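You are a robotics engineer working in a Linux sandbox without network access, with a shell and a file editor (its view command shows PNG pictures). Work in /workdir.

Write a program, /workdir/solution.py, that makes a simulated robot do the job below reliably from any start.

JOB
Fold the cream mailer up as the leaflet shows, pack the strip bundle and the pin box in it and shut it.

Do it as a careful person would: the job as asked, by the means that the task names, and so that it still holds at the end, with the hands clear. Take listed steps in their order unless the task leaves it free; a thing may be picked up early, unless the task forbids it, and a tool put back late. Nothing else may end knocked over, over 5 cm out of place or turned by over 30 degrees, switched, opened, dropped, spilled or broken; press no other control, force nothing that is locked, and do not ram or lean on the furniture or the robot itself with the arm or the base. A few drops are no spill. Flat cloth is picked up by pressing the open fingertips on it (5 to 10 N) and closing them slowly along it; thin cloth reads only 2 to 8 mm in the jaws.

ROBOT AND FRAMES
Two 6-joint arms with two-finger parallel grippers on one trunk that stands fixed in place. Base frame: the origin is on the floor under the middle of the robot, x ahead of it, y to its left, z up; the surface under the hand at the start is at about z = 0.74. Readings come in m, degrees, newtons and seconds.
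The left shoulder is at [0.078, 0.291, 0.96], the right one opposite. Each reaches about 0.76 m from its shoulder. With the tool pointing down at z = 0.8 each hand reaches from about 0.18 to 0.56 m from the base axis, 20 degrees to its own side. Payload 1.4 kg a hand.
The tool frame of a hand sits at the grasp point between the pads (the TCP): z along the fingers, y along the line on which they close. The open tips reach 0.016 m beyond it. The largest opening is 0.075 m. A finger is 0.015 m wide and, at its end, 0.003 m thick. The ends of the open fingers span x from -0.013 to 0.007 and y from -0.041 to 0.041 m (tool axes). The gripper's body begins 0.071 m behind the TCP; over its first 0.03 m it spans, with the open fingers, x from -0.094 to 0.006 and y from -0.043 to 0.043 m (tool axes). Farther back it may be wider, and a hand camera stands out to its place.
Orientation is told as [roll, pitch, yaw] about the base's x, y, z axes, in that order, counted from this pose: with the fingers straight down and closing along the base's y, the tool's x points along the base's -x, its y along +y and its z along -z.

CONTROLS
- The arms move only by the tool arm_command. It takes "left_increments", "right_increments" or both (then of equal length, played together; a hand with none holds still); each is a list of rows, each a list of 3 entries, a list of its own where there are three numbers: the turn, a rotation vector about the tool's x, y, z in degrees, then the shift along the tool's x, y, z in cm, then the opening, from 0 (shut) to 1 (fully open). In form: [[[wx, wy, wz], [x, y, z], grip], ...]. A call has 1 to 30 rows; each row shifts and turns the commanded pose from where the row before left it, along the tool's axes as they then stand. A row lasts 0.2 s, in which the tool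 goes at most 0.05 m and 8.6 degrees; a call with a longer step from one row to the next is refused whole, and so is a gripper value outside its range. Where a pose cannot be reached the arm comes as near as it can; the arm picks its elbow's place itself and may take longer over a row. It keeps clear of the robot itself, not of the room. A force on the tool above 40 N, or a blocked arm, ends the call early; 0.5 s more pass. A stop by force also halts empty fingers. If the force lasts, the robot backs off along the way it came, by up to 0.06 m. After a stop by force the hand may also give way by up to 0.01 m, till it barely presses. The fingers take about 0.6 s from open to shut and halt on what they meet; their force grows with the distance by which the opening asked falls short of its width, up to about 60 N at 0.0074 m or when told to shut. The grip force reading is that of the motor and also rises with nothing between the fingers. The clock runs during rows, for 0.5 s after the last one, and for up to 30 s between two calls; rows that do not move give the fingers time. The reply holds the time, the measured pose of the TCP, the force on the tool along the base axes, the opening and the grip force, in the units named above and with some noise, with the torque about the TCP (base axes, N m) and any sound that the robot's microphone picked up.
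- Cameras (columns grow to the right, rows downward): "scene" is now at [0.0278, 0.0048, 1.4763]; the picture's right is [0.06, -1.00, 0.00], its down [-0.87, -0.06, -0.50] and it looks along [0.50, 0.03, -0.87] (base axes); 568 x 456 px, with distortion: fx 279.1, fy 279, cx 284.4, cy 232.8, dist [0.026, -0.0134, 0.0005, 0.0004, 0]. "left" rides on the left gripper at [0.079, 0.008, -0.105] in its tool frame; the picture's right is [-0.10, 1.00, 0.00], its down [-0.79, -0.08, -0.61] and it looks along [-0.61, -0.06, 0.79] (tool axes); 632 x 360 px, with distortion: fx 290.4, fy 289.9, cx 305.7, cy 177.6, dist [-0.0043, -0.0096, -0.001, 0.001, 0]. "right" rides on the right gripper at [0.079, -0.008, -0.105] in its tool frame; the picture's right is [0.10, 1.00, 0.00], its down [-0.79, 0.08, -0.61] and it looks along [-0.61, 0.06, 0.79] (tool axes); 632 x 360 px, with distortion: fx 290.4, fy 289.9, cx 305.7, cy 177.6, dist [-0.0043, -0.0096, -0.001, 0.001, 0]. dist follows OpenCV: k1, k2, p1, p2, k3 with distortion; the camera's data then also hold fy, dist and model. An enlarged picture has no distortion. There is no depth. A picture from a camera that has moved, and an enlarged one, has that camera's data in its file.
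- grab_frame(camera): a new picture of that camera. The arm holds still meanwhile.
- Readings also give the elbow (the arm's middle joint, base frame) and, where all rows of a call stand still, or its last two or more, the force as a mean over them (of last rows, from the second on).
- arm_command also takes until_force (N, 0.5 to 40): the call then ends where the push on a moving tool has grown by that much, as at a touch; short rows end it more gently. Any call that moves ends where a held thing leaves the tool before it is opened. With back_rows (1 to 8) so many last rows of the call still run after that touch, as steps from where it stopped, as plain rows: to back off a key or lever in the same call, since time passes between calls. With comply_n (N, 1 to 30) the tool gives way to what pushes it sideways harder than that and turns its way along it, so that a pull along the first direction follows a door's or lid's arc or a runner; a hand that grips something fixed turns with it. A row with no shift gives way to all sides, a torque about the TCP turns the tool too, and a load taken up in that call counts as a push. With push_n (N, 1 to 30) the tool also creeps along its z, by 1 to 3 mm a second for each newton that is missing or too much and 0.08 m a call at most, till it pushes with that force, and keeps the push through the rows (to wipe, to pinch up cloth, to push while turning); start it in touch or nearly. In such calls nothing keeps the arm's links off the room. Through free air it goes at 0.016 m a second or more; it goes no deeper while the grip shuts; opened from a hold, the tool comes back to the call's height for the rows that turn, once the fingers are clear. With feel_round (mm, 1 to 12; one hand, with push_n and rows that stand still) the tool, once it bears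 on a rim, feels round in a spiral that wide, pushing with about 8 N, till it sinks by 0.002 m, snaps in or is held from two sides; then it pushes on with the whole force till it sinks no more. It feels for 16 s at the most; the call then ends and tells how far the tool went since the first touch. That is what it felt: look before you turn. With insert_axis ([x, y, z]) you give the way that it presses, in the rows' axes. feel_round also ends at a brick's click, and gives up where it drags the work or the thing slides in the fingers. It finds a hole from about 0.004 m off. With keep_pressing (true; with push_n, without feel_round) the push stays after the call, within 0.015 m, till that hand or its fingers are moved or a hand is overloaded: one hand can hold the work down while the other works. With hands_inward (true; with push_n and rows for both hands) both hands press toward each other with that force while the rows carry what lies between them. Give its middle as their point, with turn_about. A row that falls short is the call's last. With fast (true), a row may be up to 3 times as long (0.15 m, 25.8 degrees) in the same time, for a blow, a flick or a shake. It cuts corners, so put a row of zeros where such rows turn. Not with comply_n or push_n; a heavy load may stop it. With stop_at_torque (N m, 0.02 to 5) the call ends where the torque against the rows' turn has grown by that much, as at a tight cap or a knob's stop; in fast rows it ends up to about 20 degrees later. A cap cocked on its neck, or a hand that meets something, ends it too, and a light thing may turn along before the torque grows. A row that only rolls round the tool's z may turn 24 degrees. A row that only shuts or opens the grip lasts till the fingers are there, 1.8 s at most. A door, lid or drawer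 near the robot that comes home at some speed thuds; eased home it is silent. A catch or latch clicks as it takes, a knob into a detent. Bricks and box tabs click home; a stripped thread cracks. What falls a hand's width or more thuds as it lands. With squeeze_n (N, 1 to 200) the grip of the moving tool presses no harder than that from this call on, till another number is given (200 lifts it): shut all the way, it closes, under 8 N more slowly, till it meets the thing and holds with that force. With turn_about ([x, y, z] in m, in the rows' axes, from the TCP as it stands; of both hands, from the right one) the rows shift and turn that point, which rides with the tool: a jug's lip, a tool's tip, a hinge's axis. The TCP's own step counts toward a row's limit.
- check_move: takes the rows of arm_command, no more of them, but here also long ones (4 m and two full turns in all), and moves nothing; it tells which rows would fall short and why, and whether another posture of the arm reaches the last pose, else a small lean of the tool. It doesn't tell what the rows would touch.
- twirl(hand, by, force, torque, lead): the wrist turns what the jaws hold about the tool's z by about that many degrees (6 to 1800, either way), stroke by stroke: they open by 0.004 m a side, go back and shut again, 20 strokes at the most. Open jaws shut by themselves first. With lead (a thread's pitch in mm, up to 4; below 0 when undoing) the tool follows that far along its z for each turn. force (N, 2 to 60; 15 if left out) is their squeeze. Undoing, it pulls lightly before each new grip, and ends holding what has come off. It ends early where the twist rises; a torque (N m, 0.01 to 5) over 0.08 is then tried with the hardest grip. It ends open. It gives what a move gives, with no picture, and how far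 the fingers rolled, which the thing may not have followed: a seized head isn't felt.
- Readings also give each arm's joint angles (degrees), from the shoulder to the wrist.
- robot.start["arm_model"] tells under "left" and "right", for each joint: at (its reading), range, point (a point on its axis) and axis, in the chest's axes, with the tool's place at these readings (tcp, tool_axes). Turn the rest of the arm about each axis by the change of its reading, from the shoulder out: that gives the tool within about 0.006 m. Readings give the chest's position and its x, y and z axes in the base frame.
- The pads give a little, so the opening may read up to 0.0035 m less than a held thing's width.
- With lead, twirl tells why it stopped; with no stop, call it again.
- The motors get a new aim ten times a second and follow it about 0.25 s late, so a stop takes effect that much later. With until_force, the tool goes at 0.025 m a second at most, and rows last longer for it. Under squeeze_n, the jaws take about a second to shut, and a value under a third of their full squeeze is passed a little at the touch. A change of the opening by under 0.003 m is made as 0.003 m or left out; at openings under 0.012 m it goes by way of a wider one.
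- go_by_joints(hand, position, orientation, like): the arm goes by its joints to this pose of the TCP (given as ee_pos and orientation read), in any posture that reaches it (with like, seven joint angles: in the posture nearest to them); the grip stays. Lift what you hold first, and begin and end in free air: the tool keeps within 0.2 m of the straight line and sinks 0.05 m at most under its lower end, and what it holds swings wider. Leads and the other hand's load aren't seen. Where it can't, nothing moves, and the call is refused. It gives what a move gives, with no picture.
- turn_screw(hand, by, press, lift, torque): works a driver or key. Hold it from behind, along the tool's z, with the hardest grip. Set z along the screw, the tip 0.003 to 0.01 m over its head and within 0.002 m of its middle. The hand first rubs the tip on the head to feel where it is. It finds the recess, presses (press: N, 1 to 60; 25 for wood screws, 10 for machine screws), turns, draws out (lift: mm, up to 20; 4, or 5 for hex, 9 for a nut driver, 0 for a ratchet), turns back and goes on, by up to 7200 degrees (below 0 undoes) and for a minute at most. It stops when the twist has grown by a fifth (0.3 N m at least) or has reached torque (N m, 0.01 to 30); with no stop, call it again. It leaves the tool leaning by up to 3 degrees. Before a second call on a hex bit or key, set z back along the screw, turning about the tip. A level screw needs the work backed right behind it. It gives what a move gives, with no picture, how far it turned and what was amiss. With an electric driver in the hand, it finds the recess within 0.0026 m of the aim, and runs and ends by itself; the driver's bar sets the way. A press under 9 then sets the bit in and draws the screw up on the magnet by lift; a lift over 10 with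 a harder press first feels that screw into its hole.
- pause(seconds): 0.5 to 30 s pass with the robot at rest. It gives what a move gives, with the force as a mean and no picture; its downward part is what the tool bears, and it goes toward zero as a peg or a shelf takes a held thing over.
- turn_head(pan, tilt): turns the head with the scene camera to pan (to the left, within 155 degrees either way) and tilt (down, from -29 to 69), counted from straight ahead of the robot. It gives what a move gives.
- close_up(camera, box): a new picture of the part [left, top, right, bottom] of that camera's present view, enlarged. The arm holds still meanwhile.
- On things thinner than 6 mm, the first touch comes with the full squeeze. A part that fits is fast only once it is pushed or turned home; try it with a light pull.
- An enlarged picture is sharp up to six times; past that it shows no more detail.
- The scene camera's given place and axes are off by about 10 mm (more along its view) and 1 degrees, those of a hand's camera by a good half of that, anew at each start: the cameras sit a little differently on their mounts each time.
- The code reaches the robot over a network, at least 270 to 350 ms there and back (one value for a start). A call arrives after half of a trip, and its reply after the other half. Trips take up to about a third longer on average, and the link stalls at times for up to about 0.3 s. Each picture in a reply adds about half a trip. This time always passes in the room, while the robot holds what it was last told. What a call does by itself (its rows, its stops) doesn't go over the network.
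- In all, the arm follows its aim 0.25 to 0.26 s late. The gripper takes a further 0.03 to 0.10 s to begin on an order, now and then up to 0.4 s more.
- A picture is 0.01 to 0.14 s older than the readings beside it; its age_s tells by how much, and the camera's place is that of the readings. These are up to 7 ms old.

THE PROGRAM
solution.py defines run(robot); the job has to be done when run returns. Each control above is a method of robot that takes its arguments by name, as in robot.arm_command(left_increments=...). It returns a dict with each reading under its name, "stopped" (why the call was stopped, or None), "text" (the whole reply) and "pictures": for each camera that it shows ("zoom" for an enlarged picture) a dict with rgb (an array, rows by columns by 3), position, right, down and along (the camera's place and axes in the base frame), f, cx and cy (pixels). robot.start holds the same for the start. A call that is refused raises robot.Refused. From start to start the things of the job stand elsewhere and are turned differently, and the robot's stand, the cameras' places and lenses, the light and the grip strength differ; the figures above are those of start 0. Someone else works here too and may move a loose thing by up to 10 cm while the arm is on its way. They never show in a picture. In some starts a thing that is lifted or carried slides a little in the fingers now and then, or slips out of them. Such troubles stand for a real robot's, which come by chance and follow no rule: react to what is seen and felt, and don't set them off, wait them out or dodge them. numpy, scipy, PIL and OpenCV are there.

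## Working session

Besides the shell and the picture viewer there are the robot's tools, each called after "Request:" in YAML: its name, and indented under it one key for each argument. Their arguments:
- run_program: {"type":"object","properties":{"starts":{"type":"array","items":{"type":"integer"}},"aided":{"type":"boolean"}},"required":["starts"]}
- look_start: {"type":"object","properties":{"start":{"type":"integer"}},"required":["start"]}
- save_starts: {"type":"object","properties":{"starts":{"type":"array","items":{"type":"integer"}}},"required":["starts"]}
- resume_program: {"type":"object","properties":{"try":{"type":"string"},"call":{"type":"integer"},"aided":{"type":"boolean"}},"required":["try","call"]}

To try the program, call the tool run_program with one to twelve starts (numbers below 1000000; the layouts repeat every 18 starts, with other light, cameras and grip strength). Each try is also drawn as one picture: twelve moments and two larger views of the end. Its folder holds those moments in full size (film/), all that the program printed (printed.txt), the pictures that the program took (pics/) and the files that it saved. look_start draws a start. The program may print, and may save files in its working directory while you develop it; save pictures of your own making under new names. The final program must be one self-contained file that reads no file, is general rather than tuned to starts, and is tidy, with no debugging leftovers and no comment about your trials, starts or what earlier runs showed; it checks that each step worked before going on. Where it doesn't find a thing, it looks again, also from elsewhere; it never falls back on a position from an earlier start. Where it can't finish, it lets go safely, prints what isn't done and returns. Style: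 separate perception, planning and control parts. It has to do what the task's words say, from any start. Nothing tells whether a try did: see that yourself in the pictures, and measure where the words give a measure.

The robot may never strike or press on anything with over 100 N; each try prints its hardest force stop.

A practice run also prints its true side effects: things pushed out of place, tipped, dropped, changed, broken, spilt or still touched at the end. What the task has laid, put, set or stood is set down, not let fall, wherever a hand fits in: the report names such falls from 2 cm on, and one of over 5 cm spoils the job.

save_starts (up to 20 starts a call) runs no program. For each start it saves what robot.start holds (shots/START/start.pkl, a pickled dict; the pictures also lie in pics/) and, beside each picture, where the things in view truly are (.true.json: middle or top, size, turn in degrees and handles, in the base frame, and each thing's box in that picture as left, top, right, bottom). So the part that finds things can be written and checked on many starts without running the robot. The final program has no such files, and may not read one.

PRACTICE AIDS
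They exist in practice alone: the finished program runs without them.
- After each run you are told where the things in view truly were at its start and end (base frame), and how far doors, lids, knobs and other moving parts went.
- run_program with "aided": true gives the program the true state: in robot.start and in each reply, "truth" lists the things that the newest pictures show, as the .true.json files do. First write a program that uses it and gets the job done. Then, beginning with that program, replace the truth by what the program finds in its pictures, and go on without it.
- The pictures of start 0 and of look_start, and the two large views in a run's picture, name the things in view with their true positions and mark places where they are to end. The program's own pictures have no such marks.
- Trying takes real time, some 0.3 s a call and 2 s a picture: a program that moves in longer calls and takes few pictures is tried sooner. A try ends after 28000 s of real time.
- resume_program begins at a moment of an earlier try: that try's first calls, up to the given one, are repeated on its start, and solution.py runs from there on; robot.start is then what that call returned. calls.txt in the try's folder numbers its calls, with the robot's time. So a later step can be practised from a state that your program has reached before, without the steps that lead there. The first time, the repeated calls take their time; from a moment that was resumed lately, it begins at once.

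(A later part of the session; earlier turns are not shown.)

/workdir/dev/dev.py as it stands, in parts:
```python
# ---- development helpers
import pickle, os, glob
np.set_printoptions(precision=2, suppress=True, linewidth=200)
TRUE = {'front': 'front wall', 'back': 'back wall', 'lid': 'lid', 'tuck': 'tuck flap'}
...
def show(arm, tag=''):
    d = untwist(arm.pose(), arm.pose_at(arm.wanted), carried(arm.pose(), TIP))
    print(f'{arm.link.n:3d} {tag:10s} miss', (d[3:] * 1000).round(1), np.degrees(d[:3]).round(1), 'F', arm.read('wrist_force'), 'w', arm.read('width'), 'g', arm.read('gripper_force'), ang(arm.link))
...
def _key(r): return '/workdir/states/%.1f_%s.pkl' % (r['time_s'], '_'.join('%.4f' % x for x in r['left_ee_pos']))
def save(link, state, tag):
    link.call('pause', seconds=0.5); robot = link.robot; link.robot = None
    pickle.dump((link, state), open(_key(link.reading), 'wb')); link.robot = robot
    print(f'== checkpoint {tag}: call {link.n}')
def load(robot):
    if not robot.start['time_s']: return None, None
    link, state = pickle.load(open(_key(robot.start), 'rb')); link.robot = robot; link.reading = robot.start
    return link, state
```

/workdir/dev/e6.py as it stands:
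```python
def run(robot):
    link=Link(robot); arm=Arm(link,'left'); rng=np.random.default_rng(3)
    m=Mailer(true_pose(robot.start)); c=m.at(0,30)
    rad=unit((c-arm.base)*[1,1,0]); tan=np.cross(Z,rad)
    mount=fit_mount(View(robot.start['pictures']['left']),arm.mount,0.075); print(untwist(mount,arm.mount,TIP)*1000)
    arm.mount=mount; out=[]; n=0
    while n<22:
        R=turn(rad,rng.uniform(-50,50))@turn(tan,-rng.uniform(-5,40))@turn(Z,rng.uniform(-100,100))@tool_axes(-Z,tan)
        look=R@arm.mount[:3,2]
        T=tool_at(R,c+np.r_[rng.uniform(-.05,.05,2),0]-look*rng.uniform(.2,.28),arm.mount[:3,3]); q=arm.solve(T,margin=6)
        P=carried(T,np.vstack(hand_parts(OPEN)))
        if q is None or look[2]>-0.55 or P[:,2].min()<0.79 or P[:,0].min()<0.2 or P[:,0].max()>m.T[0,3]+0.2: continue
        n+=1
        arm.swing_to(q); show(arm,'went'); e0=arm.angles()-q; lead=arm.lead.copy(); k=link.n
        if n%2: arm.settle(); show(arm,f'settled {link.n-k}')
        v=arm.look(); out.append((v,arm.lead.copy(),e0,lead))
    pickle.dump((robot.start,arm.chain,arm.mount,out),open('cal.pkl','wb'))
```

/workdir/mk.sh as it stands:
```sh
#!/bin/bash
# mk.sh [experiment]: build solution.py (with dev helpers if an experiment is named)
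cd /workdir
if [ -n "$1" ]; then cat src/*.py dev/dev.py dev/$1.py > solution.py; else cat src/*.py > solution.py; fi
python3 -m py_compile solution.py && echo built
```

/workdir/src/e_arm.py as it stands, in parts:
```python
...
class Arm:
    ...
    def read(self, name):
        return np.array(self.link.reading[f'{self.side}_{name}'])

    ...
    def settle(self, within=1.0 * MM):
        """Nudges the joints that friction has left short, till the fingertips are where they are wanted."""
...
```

Request:
run_program:
  starts: [12,7,10]
  aided: true

```text
start 12: the program crashed; ended at 116 s after 71 calls; force stops 0; side effects: none; picture: runs/013_start12/film.png
truly, at the start (base frame, m): cream mailer middle [0.396, 0.21, 0.741], turned 9.0 degrees; strip bundle middle [0.318, -0.092, 0.756], turned 101.0 degrees; cream mailer inside top [0.396, 0.214, 0.743], turned 9.0 degrees; pin box middle [0.406, -0.074, 0.756], turned 94.0 degrees; cream mailer left back ear middle [0.27, 0.276, 0.741], turned to 0.0 degrees (shut 90.0, open 0.0); cream mailer left outer wall middle [0.275, 0.191, 0.741], turned to -0.0 degrees (shut 90.0, open 0.0); cream mailer back wall middle [0.383, 0.295, 0.741], turned to -0.0 degrees (shut 90.0, open 0.0); cream mailer left wall top middle [0.242, 0.186, 0.741], turned to 0.0 degrees (shut 90.0, open 0.0); cream mailer left lid wing middle [0.267, 0.363, 0.741], turned to 0.0 degrees (shut 90.0, open 0.0); cream mailer left inner wall middle [0.21, 0.181, 0.741], turned to 0.0 degrees (shut 90.0, open 0.0); cream mailer lid middle [0.37, 0.378, 0.741], turned to -0.0 degrees (shut 90.0, open 0.0); cream mailer left front ear middle [0.296, 0.108, 0.741], turned to -0.0 degrees (shut 90.0, open 0.0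); cream mailer front wall middle [0.41, 0.125, 0.741], turned to 0.0 degrees (shut 90.0, open 0.0); cream mailer right back ear middle [0.496, 0.311, 0.741], turned to 0.0 degrees (shut 90.0, open 0.0); cream mailer tuck flap middle [0.357, 0.458, 0.741], turned to -0.0 degrees (shut 90.0, open 0.0); cream mailer right lid wing middle [0.472, 0.395, 0.741], turned to 0.0 degrees (shut 90.0, open 0.0)
truly, at the end (base frame, m): cream mailer middle [0.396, 0.21, 0.741], turned 9.0 degrees; strip bundle middle [0.318, -0.092, 0.756], turned 101.0 degrees; cream mailer inside top [0.396, 0.214, 0.743], turned 9.0 degrees; pin box middle [0.406, -0.074, 0.756], turned 94.0 degrees; cream mailer back wall middle [0.383, 0.295, 0.741], turned to -0.0 degrees (shut 90.0, open 0.0); cream mailer lid middle [0.37, 0.378, 0.741], turned to -0.0 degrees (shut 90.0, open 0.0); cream mailer left back ear middle [0.27, 0.276, 0.741], turned to 0.0 degrees (shut 90.0, open 0.0); cream mailer left lid wing middle [0.267, 0.363, 0.741], turned to 0.0 degrees (shut 90.0, open 0.0); cream mailer right back ear middle [0.496, 0.311, 0.741], turned to 0.0 degrees (shut 90.0, open 0.0); cream mailer right lid wing middle [0.472, 0.395, 0.741], turned to 0.0 degrees (shut 90.0, open 0.0); cream mailer tuck flap middle [0.357, 0.458, 0.741], turned to -0.0 degrees (shut 90.0, open 0.0); cream mailer left outer wall middle [0.275, 0.191, 0.741], turned to -0.0 degrees (shut 90.0, open 0.0); cream mailer right outer wall middle [0.518, 0.229, 0.741], turned to -0.0 degrees (shut 90.0, open 0.0); cream mailer left wall top middle [0.242, 0.186, 0.741], turned to 0.0 degrees (shut 90.0, open 0.0); cream mailer front wall middle [0.41, 0.125, 0.741], turned to 0.0 degrees (shut 90.0, open 0.0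); cream mailer right wall top middle [0.55, 0.234, 0.741], turned to 0.0 degrees (shut 90.0, open 0.0)
truly, parts that move: cream mailer left back ear turns from 90 (shut) to 0 (open) degrees: 0 at the start, 0 to 0 on the way, 0 at the end; cream mailer left outer wall turns from 90 (shut) to 0 (open) degrees: -0 at the start, -0 to -0 on the way, -0 at the end; cream mailer back wall turns from 90 (shut) to 0 (open) degrees: -0 at the start, -0 to -0 on the way, -0 at the end; cream mailer left wall top turns from 90 (shut) to 0 (open) degrees: 0 at the start, 0 to 0 on the way, 0 at the end; cream mailer left lid wing turns from 90 (shut) to 0 (open) degrees: 0 at the start, 0 to 0 on the way, 0 at the end; cream mailer left inner wall turns from 90 (shut) to 0 (open) degrees: 0 at the start, 0 to 0 on the way, 0 at the end; cream mailer lid turns from 90 (shut) to 0 (open) degrees: -0 at the start, -0 to -0 on the way, -0 at the end; cream mailer left front ear turns from 90 (shut) to 0 (open) degrees: -0 at the start, -0 to -0 on the way, -0 at the end
.2 0.1] F [ 0.1 -0.9 -2.9] w 0.0749 g 0.1  | [0.396, 0.21, 0.741] 9.0 t0
 34 went       miss [-1.3  0.7 -0.6] [0.1 0.2 0.1] F [ 4.9  1.9 -3.9] w 0.0749 g 0.1  | [0.396, 0.21, 0.741] 9.0 t0
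 36 went       miss [-1.1 -0.5 -1.5] [-0.   0.3  0. ] F [-4.   1.1 -0.5] w 0.0749 g 0.1  | [0.396, 0.21, 0.741] 9.0 t0
 40 settled 4  miss [ 0.4 -0.4  1. ] [-0.1 -0.2 -0.2] F [1.  1.1 0.6] w 0.0749 g 0.2  | [0.396, 0.21, 0.741] 9.0 t0
 42 went       miss [-1.   0.2 -0.6] [0.1 0.2 0.1] F [0.6 0.7 0.3] w 0.0749 g 0.0  | [0.396, 0.21, 0.741] 9.0 t0
 44 went       miss [-2.9  1.2 -1.6] [ 0.3  0.5 -0.1] F [-2.7  2.   1.3] w 0.0749 g 0.0  | [0.396, 0.21, 0.741] 9.0 t0
 48 settled 4  miss [ 0.1  0.3 -0.5] [-0.1  0.   0. ] F [ 1.8 -3.5 -1.4] w 0.0749 g 0.1  | [0.396, 0.21, 0.741] 9.0 t0
 50 went       miss [-0.9  0.7 -0.2] [ 0.  -0.   0.2] F [-2.6  1.7 -1. ] w 0.0749 g 0.1  | [0.396, 0.21, 0.741] 9.0 t0
 52 went       miss [-2.6 -0.  -0.3] [0.  0.1 0.1] F [-0.8 -0.8 -0.2] w 0.0749 g 0.2  | [0.396, 0.21, 0.741] 9.0 t0
 56 settled 4  miss [ 0.   0.8 -0.1] [-0.  -0.2 -0.1] F [-0.4 -0.7 -1.1] w 0.0749 g 0.1  | [0.396, 0.21, 0.741] 9.0 t0
 58 went       miss [-0.7  0.6 -0.4] [-0.3  0.1 -0. ] F [-5.1  0.5 -0.5] w 0.0749 g 0.0  | [0.396, 0.21, 0.741] 9.0 t0
 60 went       miss [-0.3  0.8  0.2] [0.1 0.  0.2] F [ 5.6 -0.8 -1.5] w 0.0749 g 0.0  | [0.396, 0.21, 0.741] 9.0 t0
 60 settled 0  miss [-0.3  0.8  0.2] [0.1 0.  0.2] F [ 5.6 -0.8 -1.5] w 0.0749 g 0.0  | [0.396, 0.21, 0.741] 9.0 t0
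 62 went       miss [-2.6  0.8 -0.7] [ 0.   0.1 -0.1] F [-3.4  0.5  0.5] w 0.0749 g 0.1  | [0.396, 0.21, 0.741] 9.0 t0
 64 went       miss [-1.2  1.1 -0.4] [ 0.2  0.2 -0. ] F [-6.   2.   0.1] w 0.0749 g 0.0  | [0.396, 0.21, 0.741] 9.0 t0
 68 settled 4  miss [-1.5  0.7 -1.6] [-0.3  0.1  0.3] F [-0.5 -0.3 -2.1] w 0.0749 g 0.0  | [0.396, 0.21, 0.741] 9.0 t0
 70 went       miss [-0.8  0.5  0.9] [-0.1 -0.   0. ] F [ 5.2 -2.9 -1.6] w 0.0749 g 0.0  | [0.396, 0.21, 0.741] 9.0 t0
Traceback (most recent call last):
  File "solution.py", line 666, in run
    pickle.dump((robot.start,arm.chain,arm.mount,out),open('cal.pkl','wb'))
    ~~~~~~~~~~~^^^^^^^^^^^^^^^^^^^^^^^^^^^^^^^^^^^^^^^^^^^^^^^^^^^^^^^^^^^^
_pickle.PicklingError: Can't pickle <class '<run_path>.Chain'>: import of module '<run_path>' failed

start 7: the program crashed; ended at 115 s after 68 calls; force stops 0; side effects: none; picture: runs/013_start7/film.png
truly, at the start (base frame, m): cream mailer middle [0.429, 0.177, 0.741], turned -87.0 degrees; strip bundle middle [0.494, -0.152, 0.756], turned -78.0 degrees; cream mailer inside top [0.433, 0.177, 0.743], turned -87.0 degrees; pin box middle [0.405, -0.17, 0.756], turned -85.0 degrees; cream mailer left inner wall middle [0.419, 0.365, 0.741], turned to 0.0 degrees (shut 90.0, open 0.0); cream mailer left front ear middle [0.338, 0.287, 0.741], turned to -0.0 degrees (shut 90.0, open 0.0); cream mailer left wall top middle [0.42, 0.332, 0.741], turned to 0.0 degrees (shut 90.0, open 0.0); cream mailer left outer wall middle [0.422, 0.3, 0.741], turned to -0.0 degrees (shut 90.0, open 0.0); cream mailer left back ear middle [0.507, 0.296, 0.741], turned to 0.0 degrees (shut 90.0, open 0.0); cream mailer front wall middle [0.343, 0.172, 0.741], turned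 to 0.0 degrees (shut 90.0, open 0.0); black order tray middle [0.449, -0.159, 0.745], turned -81.0 degrees
truly, at the end (base frame, m): cream mailer middle [0.429, 0.177, 0.741], turned -87.0 degrees; strip bundle middle [0.494, -0.152, 0.756], turned -78.0 degrees; cream mailer inside top [0.433, 0.177, 0.743], turned -87.0 degrees; pin box middle [0.405, -0.17, 0.756], turned -85.0 degrees; cream mailer left outer wall middle [0.422, 0.3, 0.741], turned to -0.0 degrees (shut 90.0, open 0.0); cream mailer left front ear middle [0.338, 0.287, 0.741], turned to -0.0 degrees (shut 90.0, open 0.0); cream mailer left wall top middle [0.42, 0.332, 0.741], turned to 0.0 degrees (shut 90.0, open 0.0); cream mailer left inner wall middle [0.419, 0.365, 0.741], turned to 0.0 degrees (shut 90.0, open 0.0); cream mailer front wall middle [0.343, 0.172, 0.741], turned to 0.0 degrees (shut 90.0, open 0.0); cream mailer left back ear middle [0.507, 0.296, 0.741], turned to 0.0 degrees (shut 90.0, open 0.0); cream mailer back wall middle [0.515, 0.182, 0.741], turned to -0.0 degrees (shut 90.0, open 0.0); cream mailer left lid wing middle [0.594, 0.29, 0.741], turned to 0.0 degrees (shut 90.0, open 0.0); cream mailer right front ear middle [0.351, 0.057, 0.741], turned to -0.0 degrees (shut 90.0, open 0.0); cream mailer right outer wall middle [0.436, 0.054, 0.741], turned to -0.0 degrees (shut 90.0, open 0.0); cream mailer lid middle [0.599, 0.186, 0.741], turned to -0.0 degrees (shut 90.0, open 0.0); cream mailer right back ear middle [0.52, 0.067, 0.741], turned to 0.0 degrees (shut 90.0, open 0.0)
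truly, parts that move: cream mailer left inner wall turns from 90 (shut) to 0 (open) degrees: 0 at the start, 0 to 0 on the way, 0 at the end; cream mailer left front ear turns from 90 (shut) to 0 (open) degrees: -0 at the start, -0 to -0 on the way, -0 at the end; cream mailer left wall top turns from 90 (shut) to 0 (open) degrees: 0 at the start, 0 to 0 on the way, 0 at the end; cream mailer left outer wall turns from 90 (shut) to 0 (open) degrees: -0 at the start, -0 to -0 on the way, -0 at the end; cream mailer left back ear turns from 90 (shut) to 0 (open) degrees: 0 at the start, 0 to 0 on the way, 0 at the end; cream mailer front wall turns from 90 (shut) to 0 (open) degrees: 0 at the start, 0 to 0 on the way, 0 at the end; cream mailer back wall turns from 90 (shut) to 0 (open) degrees: -0 at the start, -0 to -0 on the way, -0 at the end; cream mailer right outer wall turns from 90 (shut) to 0 (open) degrees: -0 at the start, -0 to -0 on the way, -0 at the end
.429, 0.177, 0.741] -87.0 t0
 31 went       miss [ 1.   0.3 -0.7] [-0.   0.3  0. ] F [-0.3 -1.2  0.5] w 0.075 g 0.0  | [0.429, 0.177, 0.741] -87.0 t0
 33 went       miss [ 0.2 -0.6 -1.5] [-0.1  0.4  0. ] F [ 4.8  0.2 -0.5] w 0.075 g 0.0  | [0.429, 0.177, 0.741] -87.0 t0
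 37 settled 4  miss [ 0.2 -1.2  1.1] [-0.3 -0.1 -0.1] F [-1.   0.1  1.8] w 0.075 g 0.2  | [0.429, 0.177, 0.741] -87.0 t0
 39 went       miss [-1.6  0.1 -1.2] [ 0.1  0.4 -0. ] F [-3.7  1.3 -0.3] w 0.075 g 0.0  | [0.429, 0.177, 0.741] -87.0 t0
 41 went       miss [ 0.6 -0.4 -1.3] [ 0.3 -0.  -0.2] F [-2.6  1.3 -0.2] w 0.075 g 0.0  | [0.429, 0.177, 0.741] -87.0 t0
 45 settled 4  miss [-0.4 -0.4 -0.1] [ 0.2  0.  -0.1] F [-1.4  0.2 -2. ] w 0.075 g 0.0  | [0.429, 0.177, 0.741] -87.0 t0
 47 went       miss [ 0.   1.3 -0.4] [ 0.3  0.  -0. ] F [ 1.9 -0.7  2.5] w 0.075 g 0.0  | [0.429, 0.177, 0.741] -87.0 t0
 49 went       miss [-0.7 -0.1 -2.2] [0.1 0.6 0. ] F [ 1.4 -0.7 -2.3] w 0.075 g 0.0  | [0.429, 0.177, 0.741] -87.0 t0
 52 settled 3  miss [ 0.6  0.3 -0.1] [ 0.  -0.1 -0.1] F [ 6.  -6.2 -1.4] w 0.075 g 0.1  | [0.429, 0.177, 0.741] -87.0 t0
 54 went       miss [-0.7 -0.6 -1.4] [-0.1  0.3 -0. ] F [ 4.8  0.8 -0.2] w 0.075 g 0.1  | [0.429, 0.177, 0.741] -87.0 t0
 56 went       miss [ 0.3  1.  -1.6] [-0.   0.1  0.1] F [-4.5  2.2 -0.6] w 0.075 g 0.1  | [0.429, 0.177, 0.741] -87.0 t0
 57 settled 1  miss [-0.8  0.3 -0.4] [ 0.2  0.3 -0.1] F [ 0.2 -0.4 -1.8] w 0.075 g 0.1  | [0.429, 0.177, 0.741] -87.0 t0
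 59 went       miss [ 0.1  0.2 -1.7] [0.2 0.2 0.2] F [ 4.7 -0.4 -0.8] w 0.075 g 0.2  | [0.429, 0.177, 0.741] -87.0 t0
 61 went       miss [ 1.6 -0.4 -0.1] [ 0.3 -0.1  0.3] F [ 0.5 -0.5  0.3] w 0.075 g 0.1  | [0.429, 0.177, 0.741] -87.0 t0
 65 settled 4  miss [-0.5 -1.7  2.4] [-0.2  0.2 -0.4] F [ 5.3 -0.9 -1.5] w 0.075 g 0.1  | [0.429, 0.177, 0.741] -87.0 t0
 67 went       miss [ 0.4  1.3 -0.1] [ 0. -0. -0.] F [ 3.8 -1.  -1.4] w 0.075 g 0.0  | [0.429, 0.177, 0.741] -87.0 t0
Traceback (most recent call last):
  File "solution.py", line 666, in run
    pickle.dump((robot.start,arm.chain,arm.mount,out),open('cal.pkl','wb'))
    ~~~~~~~~~~~^^^^^^^^^^^^^^^^^^^^^^^^^^^^^^^^^^^^^^^^^^^^^^^^^^^^^^^^^^^^
_pickle.PicklingError: Can't pickle <class '<run_path>.Chain'>: import of module '<run_path>' failed

start 10: the program crashed; ended at 146 s after 75 calls; force stops 0; side effects: none; picture: runs/013_start10/film.png
truly, at the start (base frame, m): cream mailer middle [0.317, 0.181, 0.741], turned -25.0 degrees; strip bundle middle [0.265, -0.171, 0.756], turned 105.0 degrees; cream mailer inside top [0.319, 0.184, 0.743], turned -25.0 degrees; pin box middle [0.352, -0.147, 0.756], turned 98.0 degrees; black order tray middle [0.309, -0.161, 0.745], turned 102.0 degrees; cream mailer back wall middle [0.354, 0.259, 0.741], turned to -0.0 degrees (shut 90.0, open 0.0); cream mailer right outer wall middle [0.428, 0.128, 0.741], turned to -0.0 degrees (shut 90.0, open 0.0); cream mailer front wall middle [0.281, 0.103, 0.741], turned to 0.0 degrees (shut 90.0, open 0.0); cream mailer right back ear middle [0.457, 0.208, 0.741], turned to 0.0 degrees (shut 90.0, open 0.0); cream mailer left outer wall middle [0.206, 0.233, 0.741], turned to -0.0 degrees (shut 90.0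, open 0.0); cream mailer left back ear middle [0.249, 0.306, 0.741], turned to 0.0 degrees (shut 90.0, open 0.0); cream mailer right wall top middle [0.458, 0.114, 0.741], turned to 0.0 degrees (shut 90.0, open 0.0); cream mailer lid middle [0.39, 0.335, 0.741], turned to -0.0 degrees (shut 90.0, open 0.0); cream mailer right front ear middle [0.385, 0.055, 0.741], turned to -0.0 degrees (shut 90.0, open 0.0); cream mailer right lid wing middle [0.484, 0.291, 0.741], turned to 0.0 degrees (shut 90.0, open 0.0); cream mailer left front ear middle [0.177, 0.153, 0.741], turned to -0.0 degrees (shut 90.0, open 0.0)
truly, at the end (base frame, m): cream mailer middle [0.317, 0.181, 0.741], turned -25.0 degrees; strip bundle middle [0.265, -0.171, 0.756], turned 105.0 degrees; cream mailer inside top [0.319, 0.184, 0.743], turned -25.0 degrees; pin box middle [0.352, -0.147, 0.756], turned 98.0 degrees; cream mailer front wall middle [0.281, 0.103, 0.741], turned to 0.0 degrees (shut 90.0, open 0.0); cream mailer right outer wall middle [0.428, 0.128, 0.741], turned to -0.0 degrees (shut 90.0, open 0.0); cream mailer back wall middle [0.354, 0.259, 0.741], turned to -0.0 degrees (shut 90.0, open 0.0); cream mailer right front ear middle [0.385, 0.055, 0.741], turned to -0.0 degrees (shut 90.0, open 0.0); cream mailer right wall top middle [0.458, 0.114, 0.741], turned to 0.0 degrees (shut 90.0, open 0.0); cream mailer right back ear middle [0.457, 0.208, 0.741], turned to 0.0 degrees (shut 90.0, open 0.0); cream mailer left outer wall middle [0.206, 0.233, 0.741], turned to -0.0 degrees (shut 90.0, open 0.0); cream mailer left front ear middle [0.177, 0.153, 0.741], turned to -0.0 degrees (shut 90.0, open 0.0); cream mailer right inner wall middle [0.487, 0.1, 0.741], turned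 to 0.0 degrees (shut 90.0, open 0.0); cream mailer left back ear middle [0.249, 0.306, 0.741], turned to 0.0 degrees (shut 90.0, open 0.0); black order tray middle [0.309, -0.161, 0.745], turned 102.0 degrees; cream mailer left wall top middle [0.176, 0.247, 0.741], turned to -0.0 degrees (shut 90.0, open 0.0)
truly, parts that move: cream mailer back wall turns from 90 (shut) to 0 (open) degrees: -0 at the start, -0 to -0 on the way, -0 at the end; cream mailer right outer wall turns from 90 (shut) to 0 (open) degrees: -0 at the start, -0 to -0 on the way, -0 at the end; cream mailer front wall turns from 90 (shut) to 0 (open) degrees: 0 at the start, 0 to 0 on the way, 0 at the end; cream mailer right back ear turns from 90 (shut) to 0 (open) degrees: 0 at the start, 0 to 0 on the way, 0 at the end; cream mailer left outer wall turns from 90 (shut) to 0 (open) degrees: -0 at the start, -0 to -0 on the way, -0 at the end; cream mailer left back ear turns from 90 (shut) to 0 (open) degrees: 0 at the start, 0 to 0 on the way, 0 at the end; cream mailer right wall top turns from 90 (shut) to 0 (open) degrees: 0 at the start, 0 to 0 on the way, 0 at the end; cream mailer lid turns from 90 (shut) to 0 (open) degrees: -0 at the start, -0 to -0 on the way, -0 at the end
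1, 0.741] -25.0 t0
 40 went       miss [0.3 0.1 0.1] [ 0.2 -0.3 -0. ] F [ 3.  -0.8 -0.9] w 0.0751 g 0.1  | [0.317, 0.181, 0.741] -25.0 t0
 42 went       miss [-0.3  2.  -0.6] [0.1 0.4 0.4] F [-2.9  2.   0.6] w 0.0751 g 0.1  | [0.317, 0.181, 0.741] -25.0 t0
 46 settled 4  miss [-2.2  1.3 -0.8] [-0.   0.3  0.2] F [-3.2  1.1  2.4] w 0.0751 g 0.0  | [0.317, 0.181, 0.741] -25.0 t0
 48 went       miss [ 1.5 -0.5  1.5] [ 0.1 -0.4  0. ] F [ 3.8 -0.6 -0.9] w 0.0751 g 0.1  | [0.317, 0.181, 0.741] -25.0 t0
 50 went       miss [-0.8  0.  -1.3] [-0.2  0.5 -0.1] F [-4.6 -0.5 -0.5] w 0.0751 g 0.0  | [0.317, 0.181, 0.741] -25.0 t0
 53 settled 3  miss [-0.5 -0.8 -0.3] [-0.1  0.1  0.1] F [-3.6  0.8  0. ] w 0.0751 g 0.0  | [0.317, 0.181, 0.741] -25.0 t0
 55 went       miss [ 1.4  0.5 -1.8] [0.1 0.  0. ] F [-3.2  1.9 -0.4] w 0.0751 g 0.1  | [0.317, 0.181, 0.741] -25.0 t0
 57 went       miss [ 1.1  2.2 -1.1] [0.  0.3 0. ] F [ 0.1  0.2 -0.5] w 0.0751 g 0.1  | [0.317, 0.181, 0.741] -25.0 t0
 59 settled 2  miss [-0.2  0.5 -0.4] [-0.1  0.4  0. ] F [-0.4 -0.5 -1.6] w 0.0751 g 0.0  | [0.317, 0.181, 0.741] -25.0 t0
 61 went       miss [ 1.4  1.1 -0.5] [ 0.1 -0.   0.1] F [ 1.3 -1.1  0.6] w 0.0751 g 0.1  | [0.317, 0.181, 0.741] -25.0 t0
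 63 went       miss [ 0.2 -0.4 -0.4] [ 0.   0.  -0.1] F [ 3.5 -2.5 -0.8] w 0.0751 g 0.0  | [0.317, 0.181, 0.741] -25.0 t0
 63 settled 0  miss [ 0.2 -0.4 -0.4] [ 0.   0.  -0.1] F [ 3.5 -2.5 -0.8] w 0.0751 g 0.0  | [0.317, 0.181, 0.741] -25.0 t0
 65 went       miss [ 0.4 -0.7 -0. ] [ 0.  -0.1  0.1] F [ 2.9 -1.3 -1.1] w 0.0751 g 0.0  | [0.317, 0.181, 0.741] -25.0 t0
 68 went       miss [-0.8  0.1 -0.7] [-0.1  0.6  0.4] F [-3.   0.7 -0.4] w 0.0751 g 0.1  | [0.317, 0.181, 0.741] -25.0 t0
 71 settled 3  miss [ 0.4 -0.4  0.7] [ 0.1 -0.1  0.1] F [ 4.5  0.7 -1.9] w 0.0751 g 0.0  | [0.317, 0.181, 0.741] -25.0 t0
 74 went       miss [ 0.6  1.4 -0.4] [0.1 0.1 0.1] F [-0.5  0.2 -0.7] w 0.0751 g 0.0  | [0.317, 0.181, 0.741] -25.0 t0
Traceback (most recent call last):
  File "solution.py", line 666, in run
    pickle.dump((robot.start,arm.chain,arm.mount,out),open('cal.pkl','wb'))
    ~~~~~~~~~~~^^^^^^^^^^^^^^^^^^^^^^^^^^^^^^^^^^^^^^^^^^^^^^^^^^^^^^^^^^^^
_pickle.PicklingError: Can't pickle <class '<run_path>.Chain'>: import of module '<run_path>' failed
```

```bash
cd /workdir && python3 - <<'EOF'
s=open('dev/dev.py').read()
s=s.replace("import pickle, os, glob\n","""import pickle, os, glob, sys, types, builtins, traceback
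class _Mod(types.ModuleType):
    def __getattr__(self, k):
        try: return globals()[k]
        except KeyError: raise AttributeError(k)
def _hook():
    sys.modules['<run_path>'] = _Mod('<run_path>')
if __name__ == '<run_path>':
    def print(*a, **k):
        with open('log.txt', 'a') as f: builtins.print(*a, file=f, **k)
else: _hook()
def dump(x, name): _hook(); pickle.dump(x, open(name, 'wb'))
""")
s=s.replace("pickle.dump((link, state), open(_key(link.reading), 'wb'))","dump((link, state), _key(link.reading))").replace("    link, state = pickle.load","    _hook(); link, state = pickle.load")
open('dev/dev.py','w').write(s)
s=open('dev/e6.py').read()
s=s.replace("pickle.dump((robot.start,arm.chain,arm.mount,out),open('cal.pkl','wb'))","dump((robot.start,arm.chain,arm.mount,out),'cal.pkl')").replace("if n%2: arm.settle(); show(arm,f'settled {link.n-k}')","")
open('dev/e6.py','w').write(s)
EOF
cat > lib.py <<'EOF'
import glob as _g
for _f in sorted(_g.glob('/workdir/src/*.py'))+['/workdir/dev/dev.py']: exec(compile(open(_f).read(),_f,'exec'))
def grid(ims,cols,out='/workdir/tmp/a.png'):
    h=max(i.shape[0] for i in ims); w=max(i.shape[1] for i in ims); W=np.zeros((h*((len(ims)+cols-1)//cols),w*cols,3),np.uint8)
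    for k,i in enumerate(ims): W[k//cols*h:k//cols*h+i.shape[0],k%cols*w:k%cols*w+i.shape[1]]=i
    cv2.imwrite(out,W[...,::-1])
EOF
./mk.sh e6
```

```text
built
```

Request:
run_program:
  starts: [12,7,10]
  aided: true

```text
start 12: the program ran to its end; ended at 89 s after 44 calls; force stops 0; side effects: none; picture: runs/014_start12/film.png
truly, at the start (base frame, m): cream mailer middle [0.396, 0.21, 0.741], turned 9.0 degrees; strip bundle middle [0.318, -0.092, 0.756], turned 101.0 degrees; cream mailer inside top [0.396, 0.214, 0.743], turned 9.0 degrees; pin box middle [0.406, -0.074, 0.756], turned 94.0 degrees; cream mailer left back ear middle [0.27, 0.276, 0.741], turned to 0.0 degrees (shut 90.0, open 0.0); cream mailer left outer wall middle [0.275, 0.191, 0.741], turned to -0.0 degrees (shut 90.0, open 0.0); cream mailer back wall middle [0.383, 0.295, 0.741], turned to -0.0 degrees (shut 90.0, open 0.0); cream mailer left wall top middle [0.242, 0.186, 0.741], turned to 0.0 degrees (shut 90.0, open 0.0); cream mailer left lid wing middle [0.267, 0.363, 0.741], turned to 0.0 degrees (shut 90.0, open 0.0); cream mailer left inner wall middle [0.21, 0.181, 0.741], turned to 0.0 degrees (shut 90.0, open 0.0); cream mailer lid middle [0.37, 0.378, 0.741], turned to -0.0 degrees (shut 90.0, open 0.0); cream mailer left front ear middle [0.296, 0.108, 0.741], turned to -0.0 degrees (shut 90.0, open 0.0); cream mailer front wall middle [0.41, 0.125, 0.741], turned to 0.0 degrees (shut 90.0, open 0.0); cream mailer right back ear middle [0.496, 0.311, 0.741], turned to 0.0 degrees (shut 90.0, open 0.0); cream mailer tuck flap middle [0.357, 0.458, 0.741], turned to -0.0 degrees (shut 90.0, open 0.0); cream mailer right lid wing middle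 [0.472, 0.395, 0.741], turned to 0.0 degrees (shut 90.0, open 0.0)
truly, at the end (base frame, m): cream mailer middle [0.396, 0.21, 0.741], turned 9.0 degrees; strip bundle middle [0.318, -0.092, 0.756], turned 101.0 degrees; cream mailer inside top [0.396, 0.214, 0.743], turned 9.0 degrees; pin box middle [0.406, -0.074, 0.756], turned 94.0 degrees; cream mailer back wall middle [0.383, 0.295, 0.741], turned to -0.0 degrees (shut 90.0, open 0.0); cream mailer lid middle [0.37, 0.378, 0.741], turned to -0.0 degrees (shut 90.0, open 0.0); cream mailer left back ear middle [0.27, 0.276, 0.741], turned to 0.0 degrees (shut 90.0, open 0.0); cream mailer left lid wing middle [0.267, 0.363, 0.741], turned to 0.0 degrees (shut 90.0, open 0.0); cream mailer right back ear middle [0.496, 0.311, 0.741], turned to 0.0 degrees (shut 90.0, open 0.0); cream mailer right lid wing middle [0.472, 0.395, 0.741], turned to 0.0 degrees (shut 90.0, open 0.0); cream mailer tuck flap middle [0.357, 0.458, 0.741], turned to -0.0 degrees (shut 90.0, open 0.0); cream mailer left outer wall middle [0.275, 0.191, 0.741], turned to -0.0 degrees (shut 90.0, open 0.0); cream mailer right outer wall middle [0.518, 0.229, 0.741], turned to -0.0 degrees (shut 90.0, open 0.0); cream mailer left wall top middle [0.242, 0.186, 0.741], turned to 0.0 degrees (shut 90.0, open 0.0); cream mailer front wall middle [0.41, 0.125, 0.741], turned to 0.0 degrees (shut 90.0, open 0.0); cream mailer right wall top middle [0.55, 0.234, 0.741], turned to 0.0 degrees (shut 90.0, open 0.0)
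truly, parts that move: cream mailer left back ear turns from 90 (shut) to 0 (open) degrees: 0 at the start, 0 to 0 on the way, 0 at the end; cream mailer left outer wall turns from 90 (shut) to 0 (open) degrees: -0 at the start, -0 to -0 on the way, -0 at the end; cream mailer back wall turns from 90 (shut) to 0 (open) degrees: -0 at the start, -0 to -0 on the way, -0 at the end; cream mailer left wall top turns from 90 (shut) to 0 (open) degrees: 0 at the start, 0 to 0 on the way, 0 at the end; cream mailer left lid wing turns from 90 (shut) to 0 (open) degrees: 0 at the start, 0 to 0 on the way, 0 at the end; cream mailer left inner wall turns from 90 (shut) to 0 (open) degrees: 0 at the start, 0 to 0 on the way, 0 at the end; cream mailer lid turns from 90 (shut) to 0 (open) degrees: -0 at the start, -0 to -0 on the way, -0 at the end; cream mailer left front ear turns from 90 (shut) to 0 (open) degrees: -0 at the start, -0 to -0 on the way, -0 at the end

start 7: the program ran to its end; ended at 89 s after 44 calls; force stops 0; side effects: none; picture: runs/014_start7/film.png
truly, at the start (base frame, m): cream mailer middle [0.429, 0.177, 0.741], turned -87.0 degrees; strip bundle middle [0.494, -0.152, 0.756], turned -78.0 degrees; cream mailer inside top [0.433, 0.177, 0.743], turned -87.0 degrees; pin box middle [0.405, -0.17, 0.756], turned -85.0 degrees; cream mailer left inner wall middle [0.419, 0.365, 0.741], turned to 0.0 degrees (shut 90.0, open 0.0); cream mailer left front ear middle [0.338, 0.287, 0.741], turned to -0.0 degrees (shut 90.0, open 0.0); cream mailer left wall top middle [0.42, 0.332, 0.741], turned to 0.0 degrees (shut 90.0, open 0.0); cream mailer left outer wall middle [0.422, 0.3, 0.741], turned to -0.0 degrees (shut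 90.0, open 0.0); cream mailer left back ear middle [0.507, 0.296, 0.741], turned to 0.0 degrees (shut 90.0, open 0.0); cream mailer front wall middle [0.343, 0.172, 0.741], turned to 0.0 degrees (shut 90.0, open 0.0); black order tray middle [0.449, -0.159, 0.745], turned -81.0 degrees
truly, at the end (base frame, m): cream mailer middle [0.429, 0.177, 0.741], turned -87.0 degrees; strip bundle middle [0.494, -0.152, 0.756], turned -78.0 degrees; cream mailer inside top [0.433, 0.177, 0.743], turned -87.0 degrees; pin box middle [0.405, -0.17, 0.756], turned -85.0 degrees; cream mailer left outer wall middle [0.422, 0.3, 0.741], turned to -0.0 degrees (shut 90.0, open 0.0); cream mailer left front ear middle [0.338, 0.287, 0.741], turned to -0.0 degrees (shut 90.0, open 0.0); cream mailer left wall top middle [0.42, 0.332, 0.741], turned to 0.0 degrees (shut 90.0, open 0.0); cream mailer left inner wall middle [0.419, 0.365, 0.741], turned to 0.0 degrees (shut 90.0, open 0.0); cream mailer front wall middle [0.343, 0.172, 0.741], turned to 0.0 degrees (shut 90.0, open 0.0); cream mailer left back ear middle [0.507, 0.296, 0.741], turned to 0.0 degrees (shut 90.0, open 0.0); cream mailer back wall middle [0.515, 0.182, 0.741], turned to -0.0 degrees (shut 90.0, open 0.0); cream mailer left lid wing middle [0.594, 0.29, 0.741], turned to 0.0 degrees (shut 90.0, open 0.0); cream mailer right front ear middle [0.351, 0.057, 0.741], turned to -0.0 degrees (shut 90.0, open 0.0); cream mailer right outer wall middle [0.436, 0.054, 0.741], turned to -0.0 degrees (shut 90.0, open 0.0); cream mailer lid middle [0.599, 0.186, 0.741], turned to -0.0 degrees (shut 90.0, open 0.0); cream mailer right back ear middle [0.52, 0.067, 0.741], turned to 0.0 degrees (shut 90.0, open 0.0)
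truly, parts that move: cream mailer left inner wall turns from 90 (shut) to 0 (open) degrees: 0 at the start, 0 to 0 on the way, 0 at the end; cream mailer left front ear turns from 90 (shut) to 0 (open) degrees: -0 at the start, -0 to -0 on the way, -0 at the end; cream mailer left wall top turns from 90 (shut) to 0 (open) degrees: 0 at the start, 0 to 0 on the way, 0 at the end; cream mailer left outer wall turns from 90 (shut) to 0 (open) degrees: -0 at the start, -0 to -0 on the way, -0 at the end; cream mailer left back ear turns from 90 (shut) to 0 (open) degrees: 0 at the start, 0 to 0 on the way, 0 at the end; cream mailer front wall turns from 90 (shut) to 0 (open) degrees: 0 at the start, 0 to 0 on the way, 0 at the end; cream mailer back wall turns from 90 (shut) to 0 (open) degrees: -0 at the start, -0 to -0 on the way, -0 at the end; cream mailer right outer wall turns from 90 (shut) to 0 (open) degrees: -0 at the start, -0 to -0 on the way, -0 at the end

start 10: the program ran to its end; ended at 120 s after 49 calls; force stops 0; side effects: none; picture: runs/014_start10/film.png
truly, at the start (base frame, m): cream mailer middle [0.317, 0.181, 0.741], turned -25.0 degrees; strip bundle middle [0.265, -0.171, 0.756], turned 105.0 degrees; cream mailer inside top [0.319, 0.184, 0.743], turned -25.0 degrees; pin box middle [0.352, -0.147, 0.756], turned 98.0 degrees; black order tray middle [0.309, -0.161, 0.745], turned 102.0 degrees; cream mailer back wall middle [0.354, 0.259, 0.741], turned to -0.0 degrees (shut 90.0, open 0.0); cream mailer right outer wall middle [0.428, 0.128, 0.741], turned to -0.0 degrees (shut 90.0, open 0.0); cream mailer front wall middle [0.281, 0.103, 0.741], turned to 0.0 degrees (shut 90.0, open 0.0); cream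 mailer right back ear middle [0.457, 0.208, 0.741], turned to 0.0 degrees (shut 90.0, open 0.0); cream mailer left outer wall middle [0.206, 0.233, 0.741], turned to -0.0 degrees (shut 90.0, open 0.0); cream mailer left back ear middle [0.249, 0.306, 0.741], turned to 0.0 degrees (shut 90.0, open 0.0); cream mailer right wall top middle [0.458, 0.114, 0.741], turned to 0.0 degrees (shut 90.0, open 0.0); cream mailer lid middle [0.39, 0.335, 0.741], turned to -0.0 degrees (shut 90.0, open 0.0); cream mailer right front ear middle [0.385, 0.055, 0.741], turned to -0.0 degrees (shut 90.0, open 0.0); cream mailer right lid wing middle [0.484, 0.291, 0.741], turned to 0.0 degrees (shut 90.0, open 0.0); cream mailer left front ear middle [0.177, 0.153, 0.741], turned to -0.0 degrees (shut 90.0, open 0.0)
truly, at the end (base frame, m): cream mailer middle [0.317, 0.181, 0.741], turned -25.0 degrees; strip bundle middle [0.265, -0.171, 0.756], turned 105.0 degrees; cream mailer inside top [0.319, 0.184, 0.743], turned -25.0 degrees; pin box middle [0.352, -0.147, 0.756], turned 98.0 degrees; cream mailer front wall middle [0.281, 0.103, 0.741], turned to 0.0 degrees (shut 90.0, open 0.0); cream mailer right outer wall middle [0.428, 0.128, 0.741], turned to -0.0 degrees (shut 90.0, open 0.0); cream mailer back wall middle [0.354, 0.259, 0.741], turned to -0.0 degrees (shut 90.0, open 0.0); cream mailer right front ear middle [0.385, 0.055, 0.741], turned to -0.0 degrees (shut 90.0, open 0.0); cream mailer right wall top middle [0.458, 0.114, 0.741], turned to 0.0 degrees (shut 90.0, open 0.0); cream mailer right back ear middle [0.457, 0.208, 0.741], turned to 0.0 degrees (shut 90.0, open 0.0); cream mailer left outer wall middle [0.206, 0.233, 0.741], turned to -0.0 degrees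 (shut 90.0, open 0.0); cream mailer left front ear middle [0.177, 0.153, 0.741], turned to -0.0 degrees (shut 90.0, open 0.0); cream mailer right inner wall middle [0.487, 0.1, 0.741], turned to 0.0 degrees (shut 90.0, open 0.0); cream mailer left back ear middle [0.249, 0.306, 0.741], turned to 0.0 degrees (shut 90.0, open 0.0); black order tray middle [0.309, -0.161, 0.745], turned 102.0 degrees; cream mailer left wall top middle [0.176, 0.247, 0.741], turned to -0.0 degrees (shut 90.0, open 0.0)
truly, parts that move: cream mailer back wall turns from 90 (shut) to 0 (open) degrees: -0 at the start, -0 to -0 on the way, -0 at the end; cream mailer right outer wall turns from 90 (shut) to 0 (open) degrees: -0 at the start, -0 to -0 on the way, -0 at the end; cream mailer front wall turns from 90 (shut) to 0 (open) degrees: 0 at the start, 0 to 0 on the way, 0 at the end; cream mailer right back ear turns from 90 (shut) to 0 (open) degrees: 0 at the start, 0 to 0 on the way, 0 at the end; cream mailer left outer wall turns from 90 (shut) to 0 (open) degrees: -0 at the start, -0 to -0 on the way, -0 at the end; cream mailer left back ear turns from 90 (shut) to 0 (open) degrees: 0 at the start, 0 to 0 on the way, 0 at the end; cream mailer right wall top turns from 90 (shut) to 0 (open) degrees: 0 at the start, 0 to 0 on the way, 0 at the end; cream mailer lid turns from 90 (shut) to 0 (open) degrees: -0 at the start, -0 to -0 on the way, -0 at the end
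```

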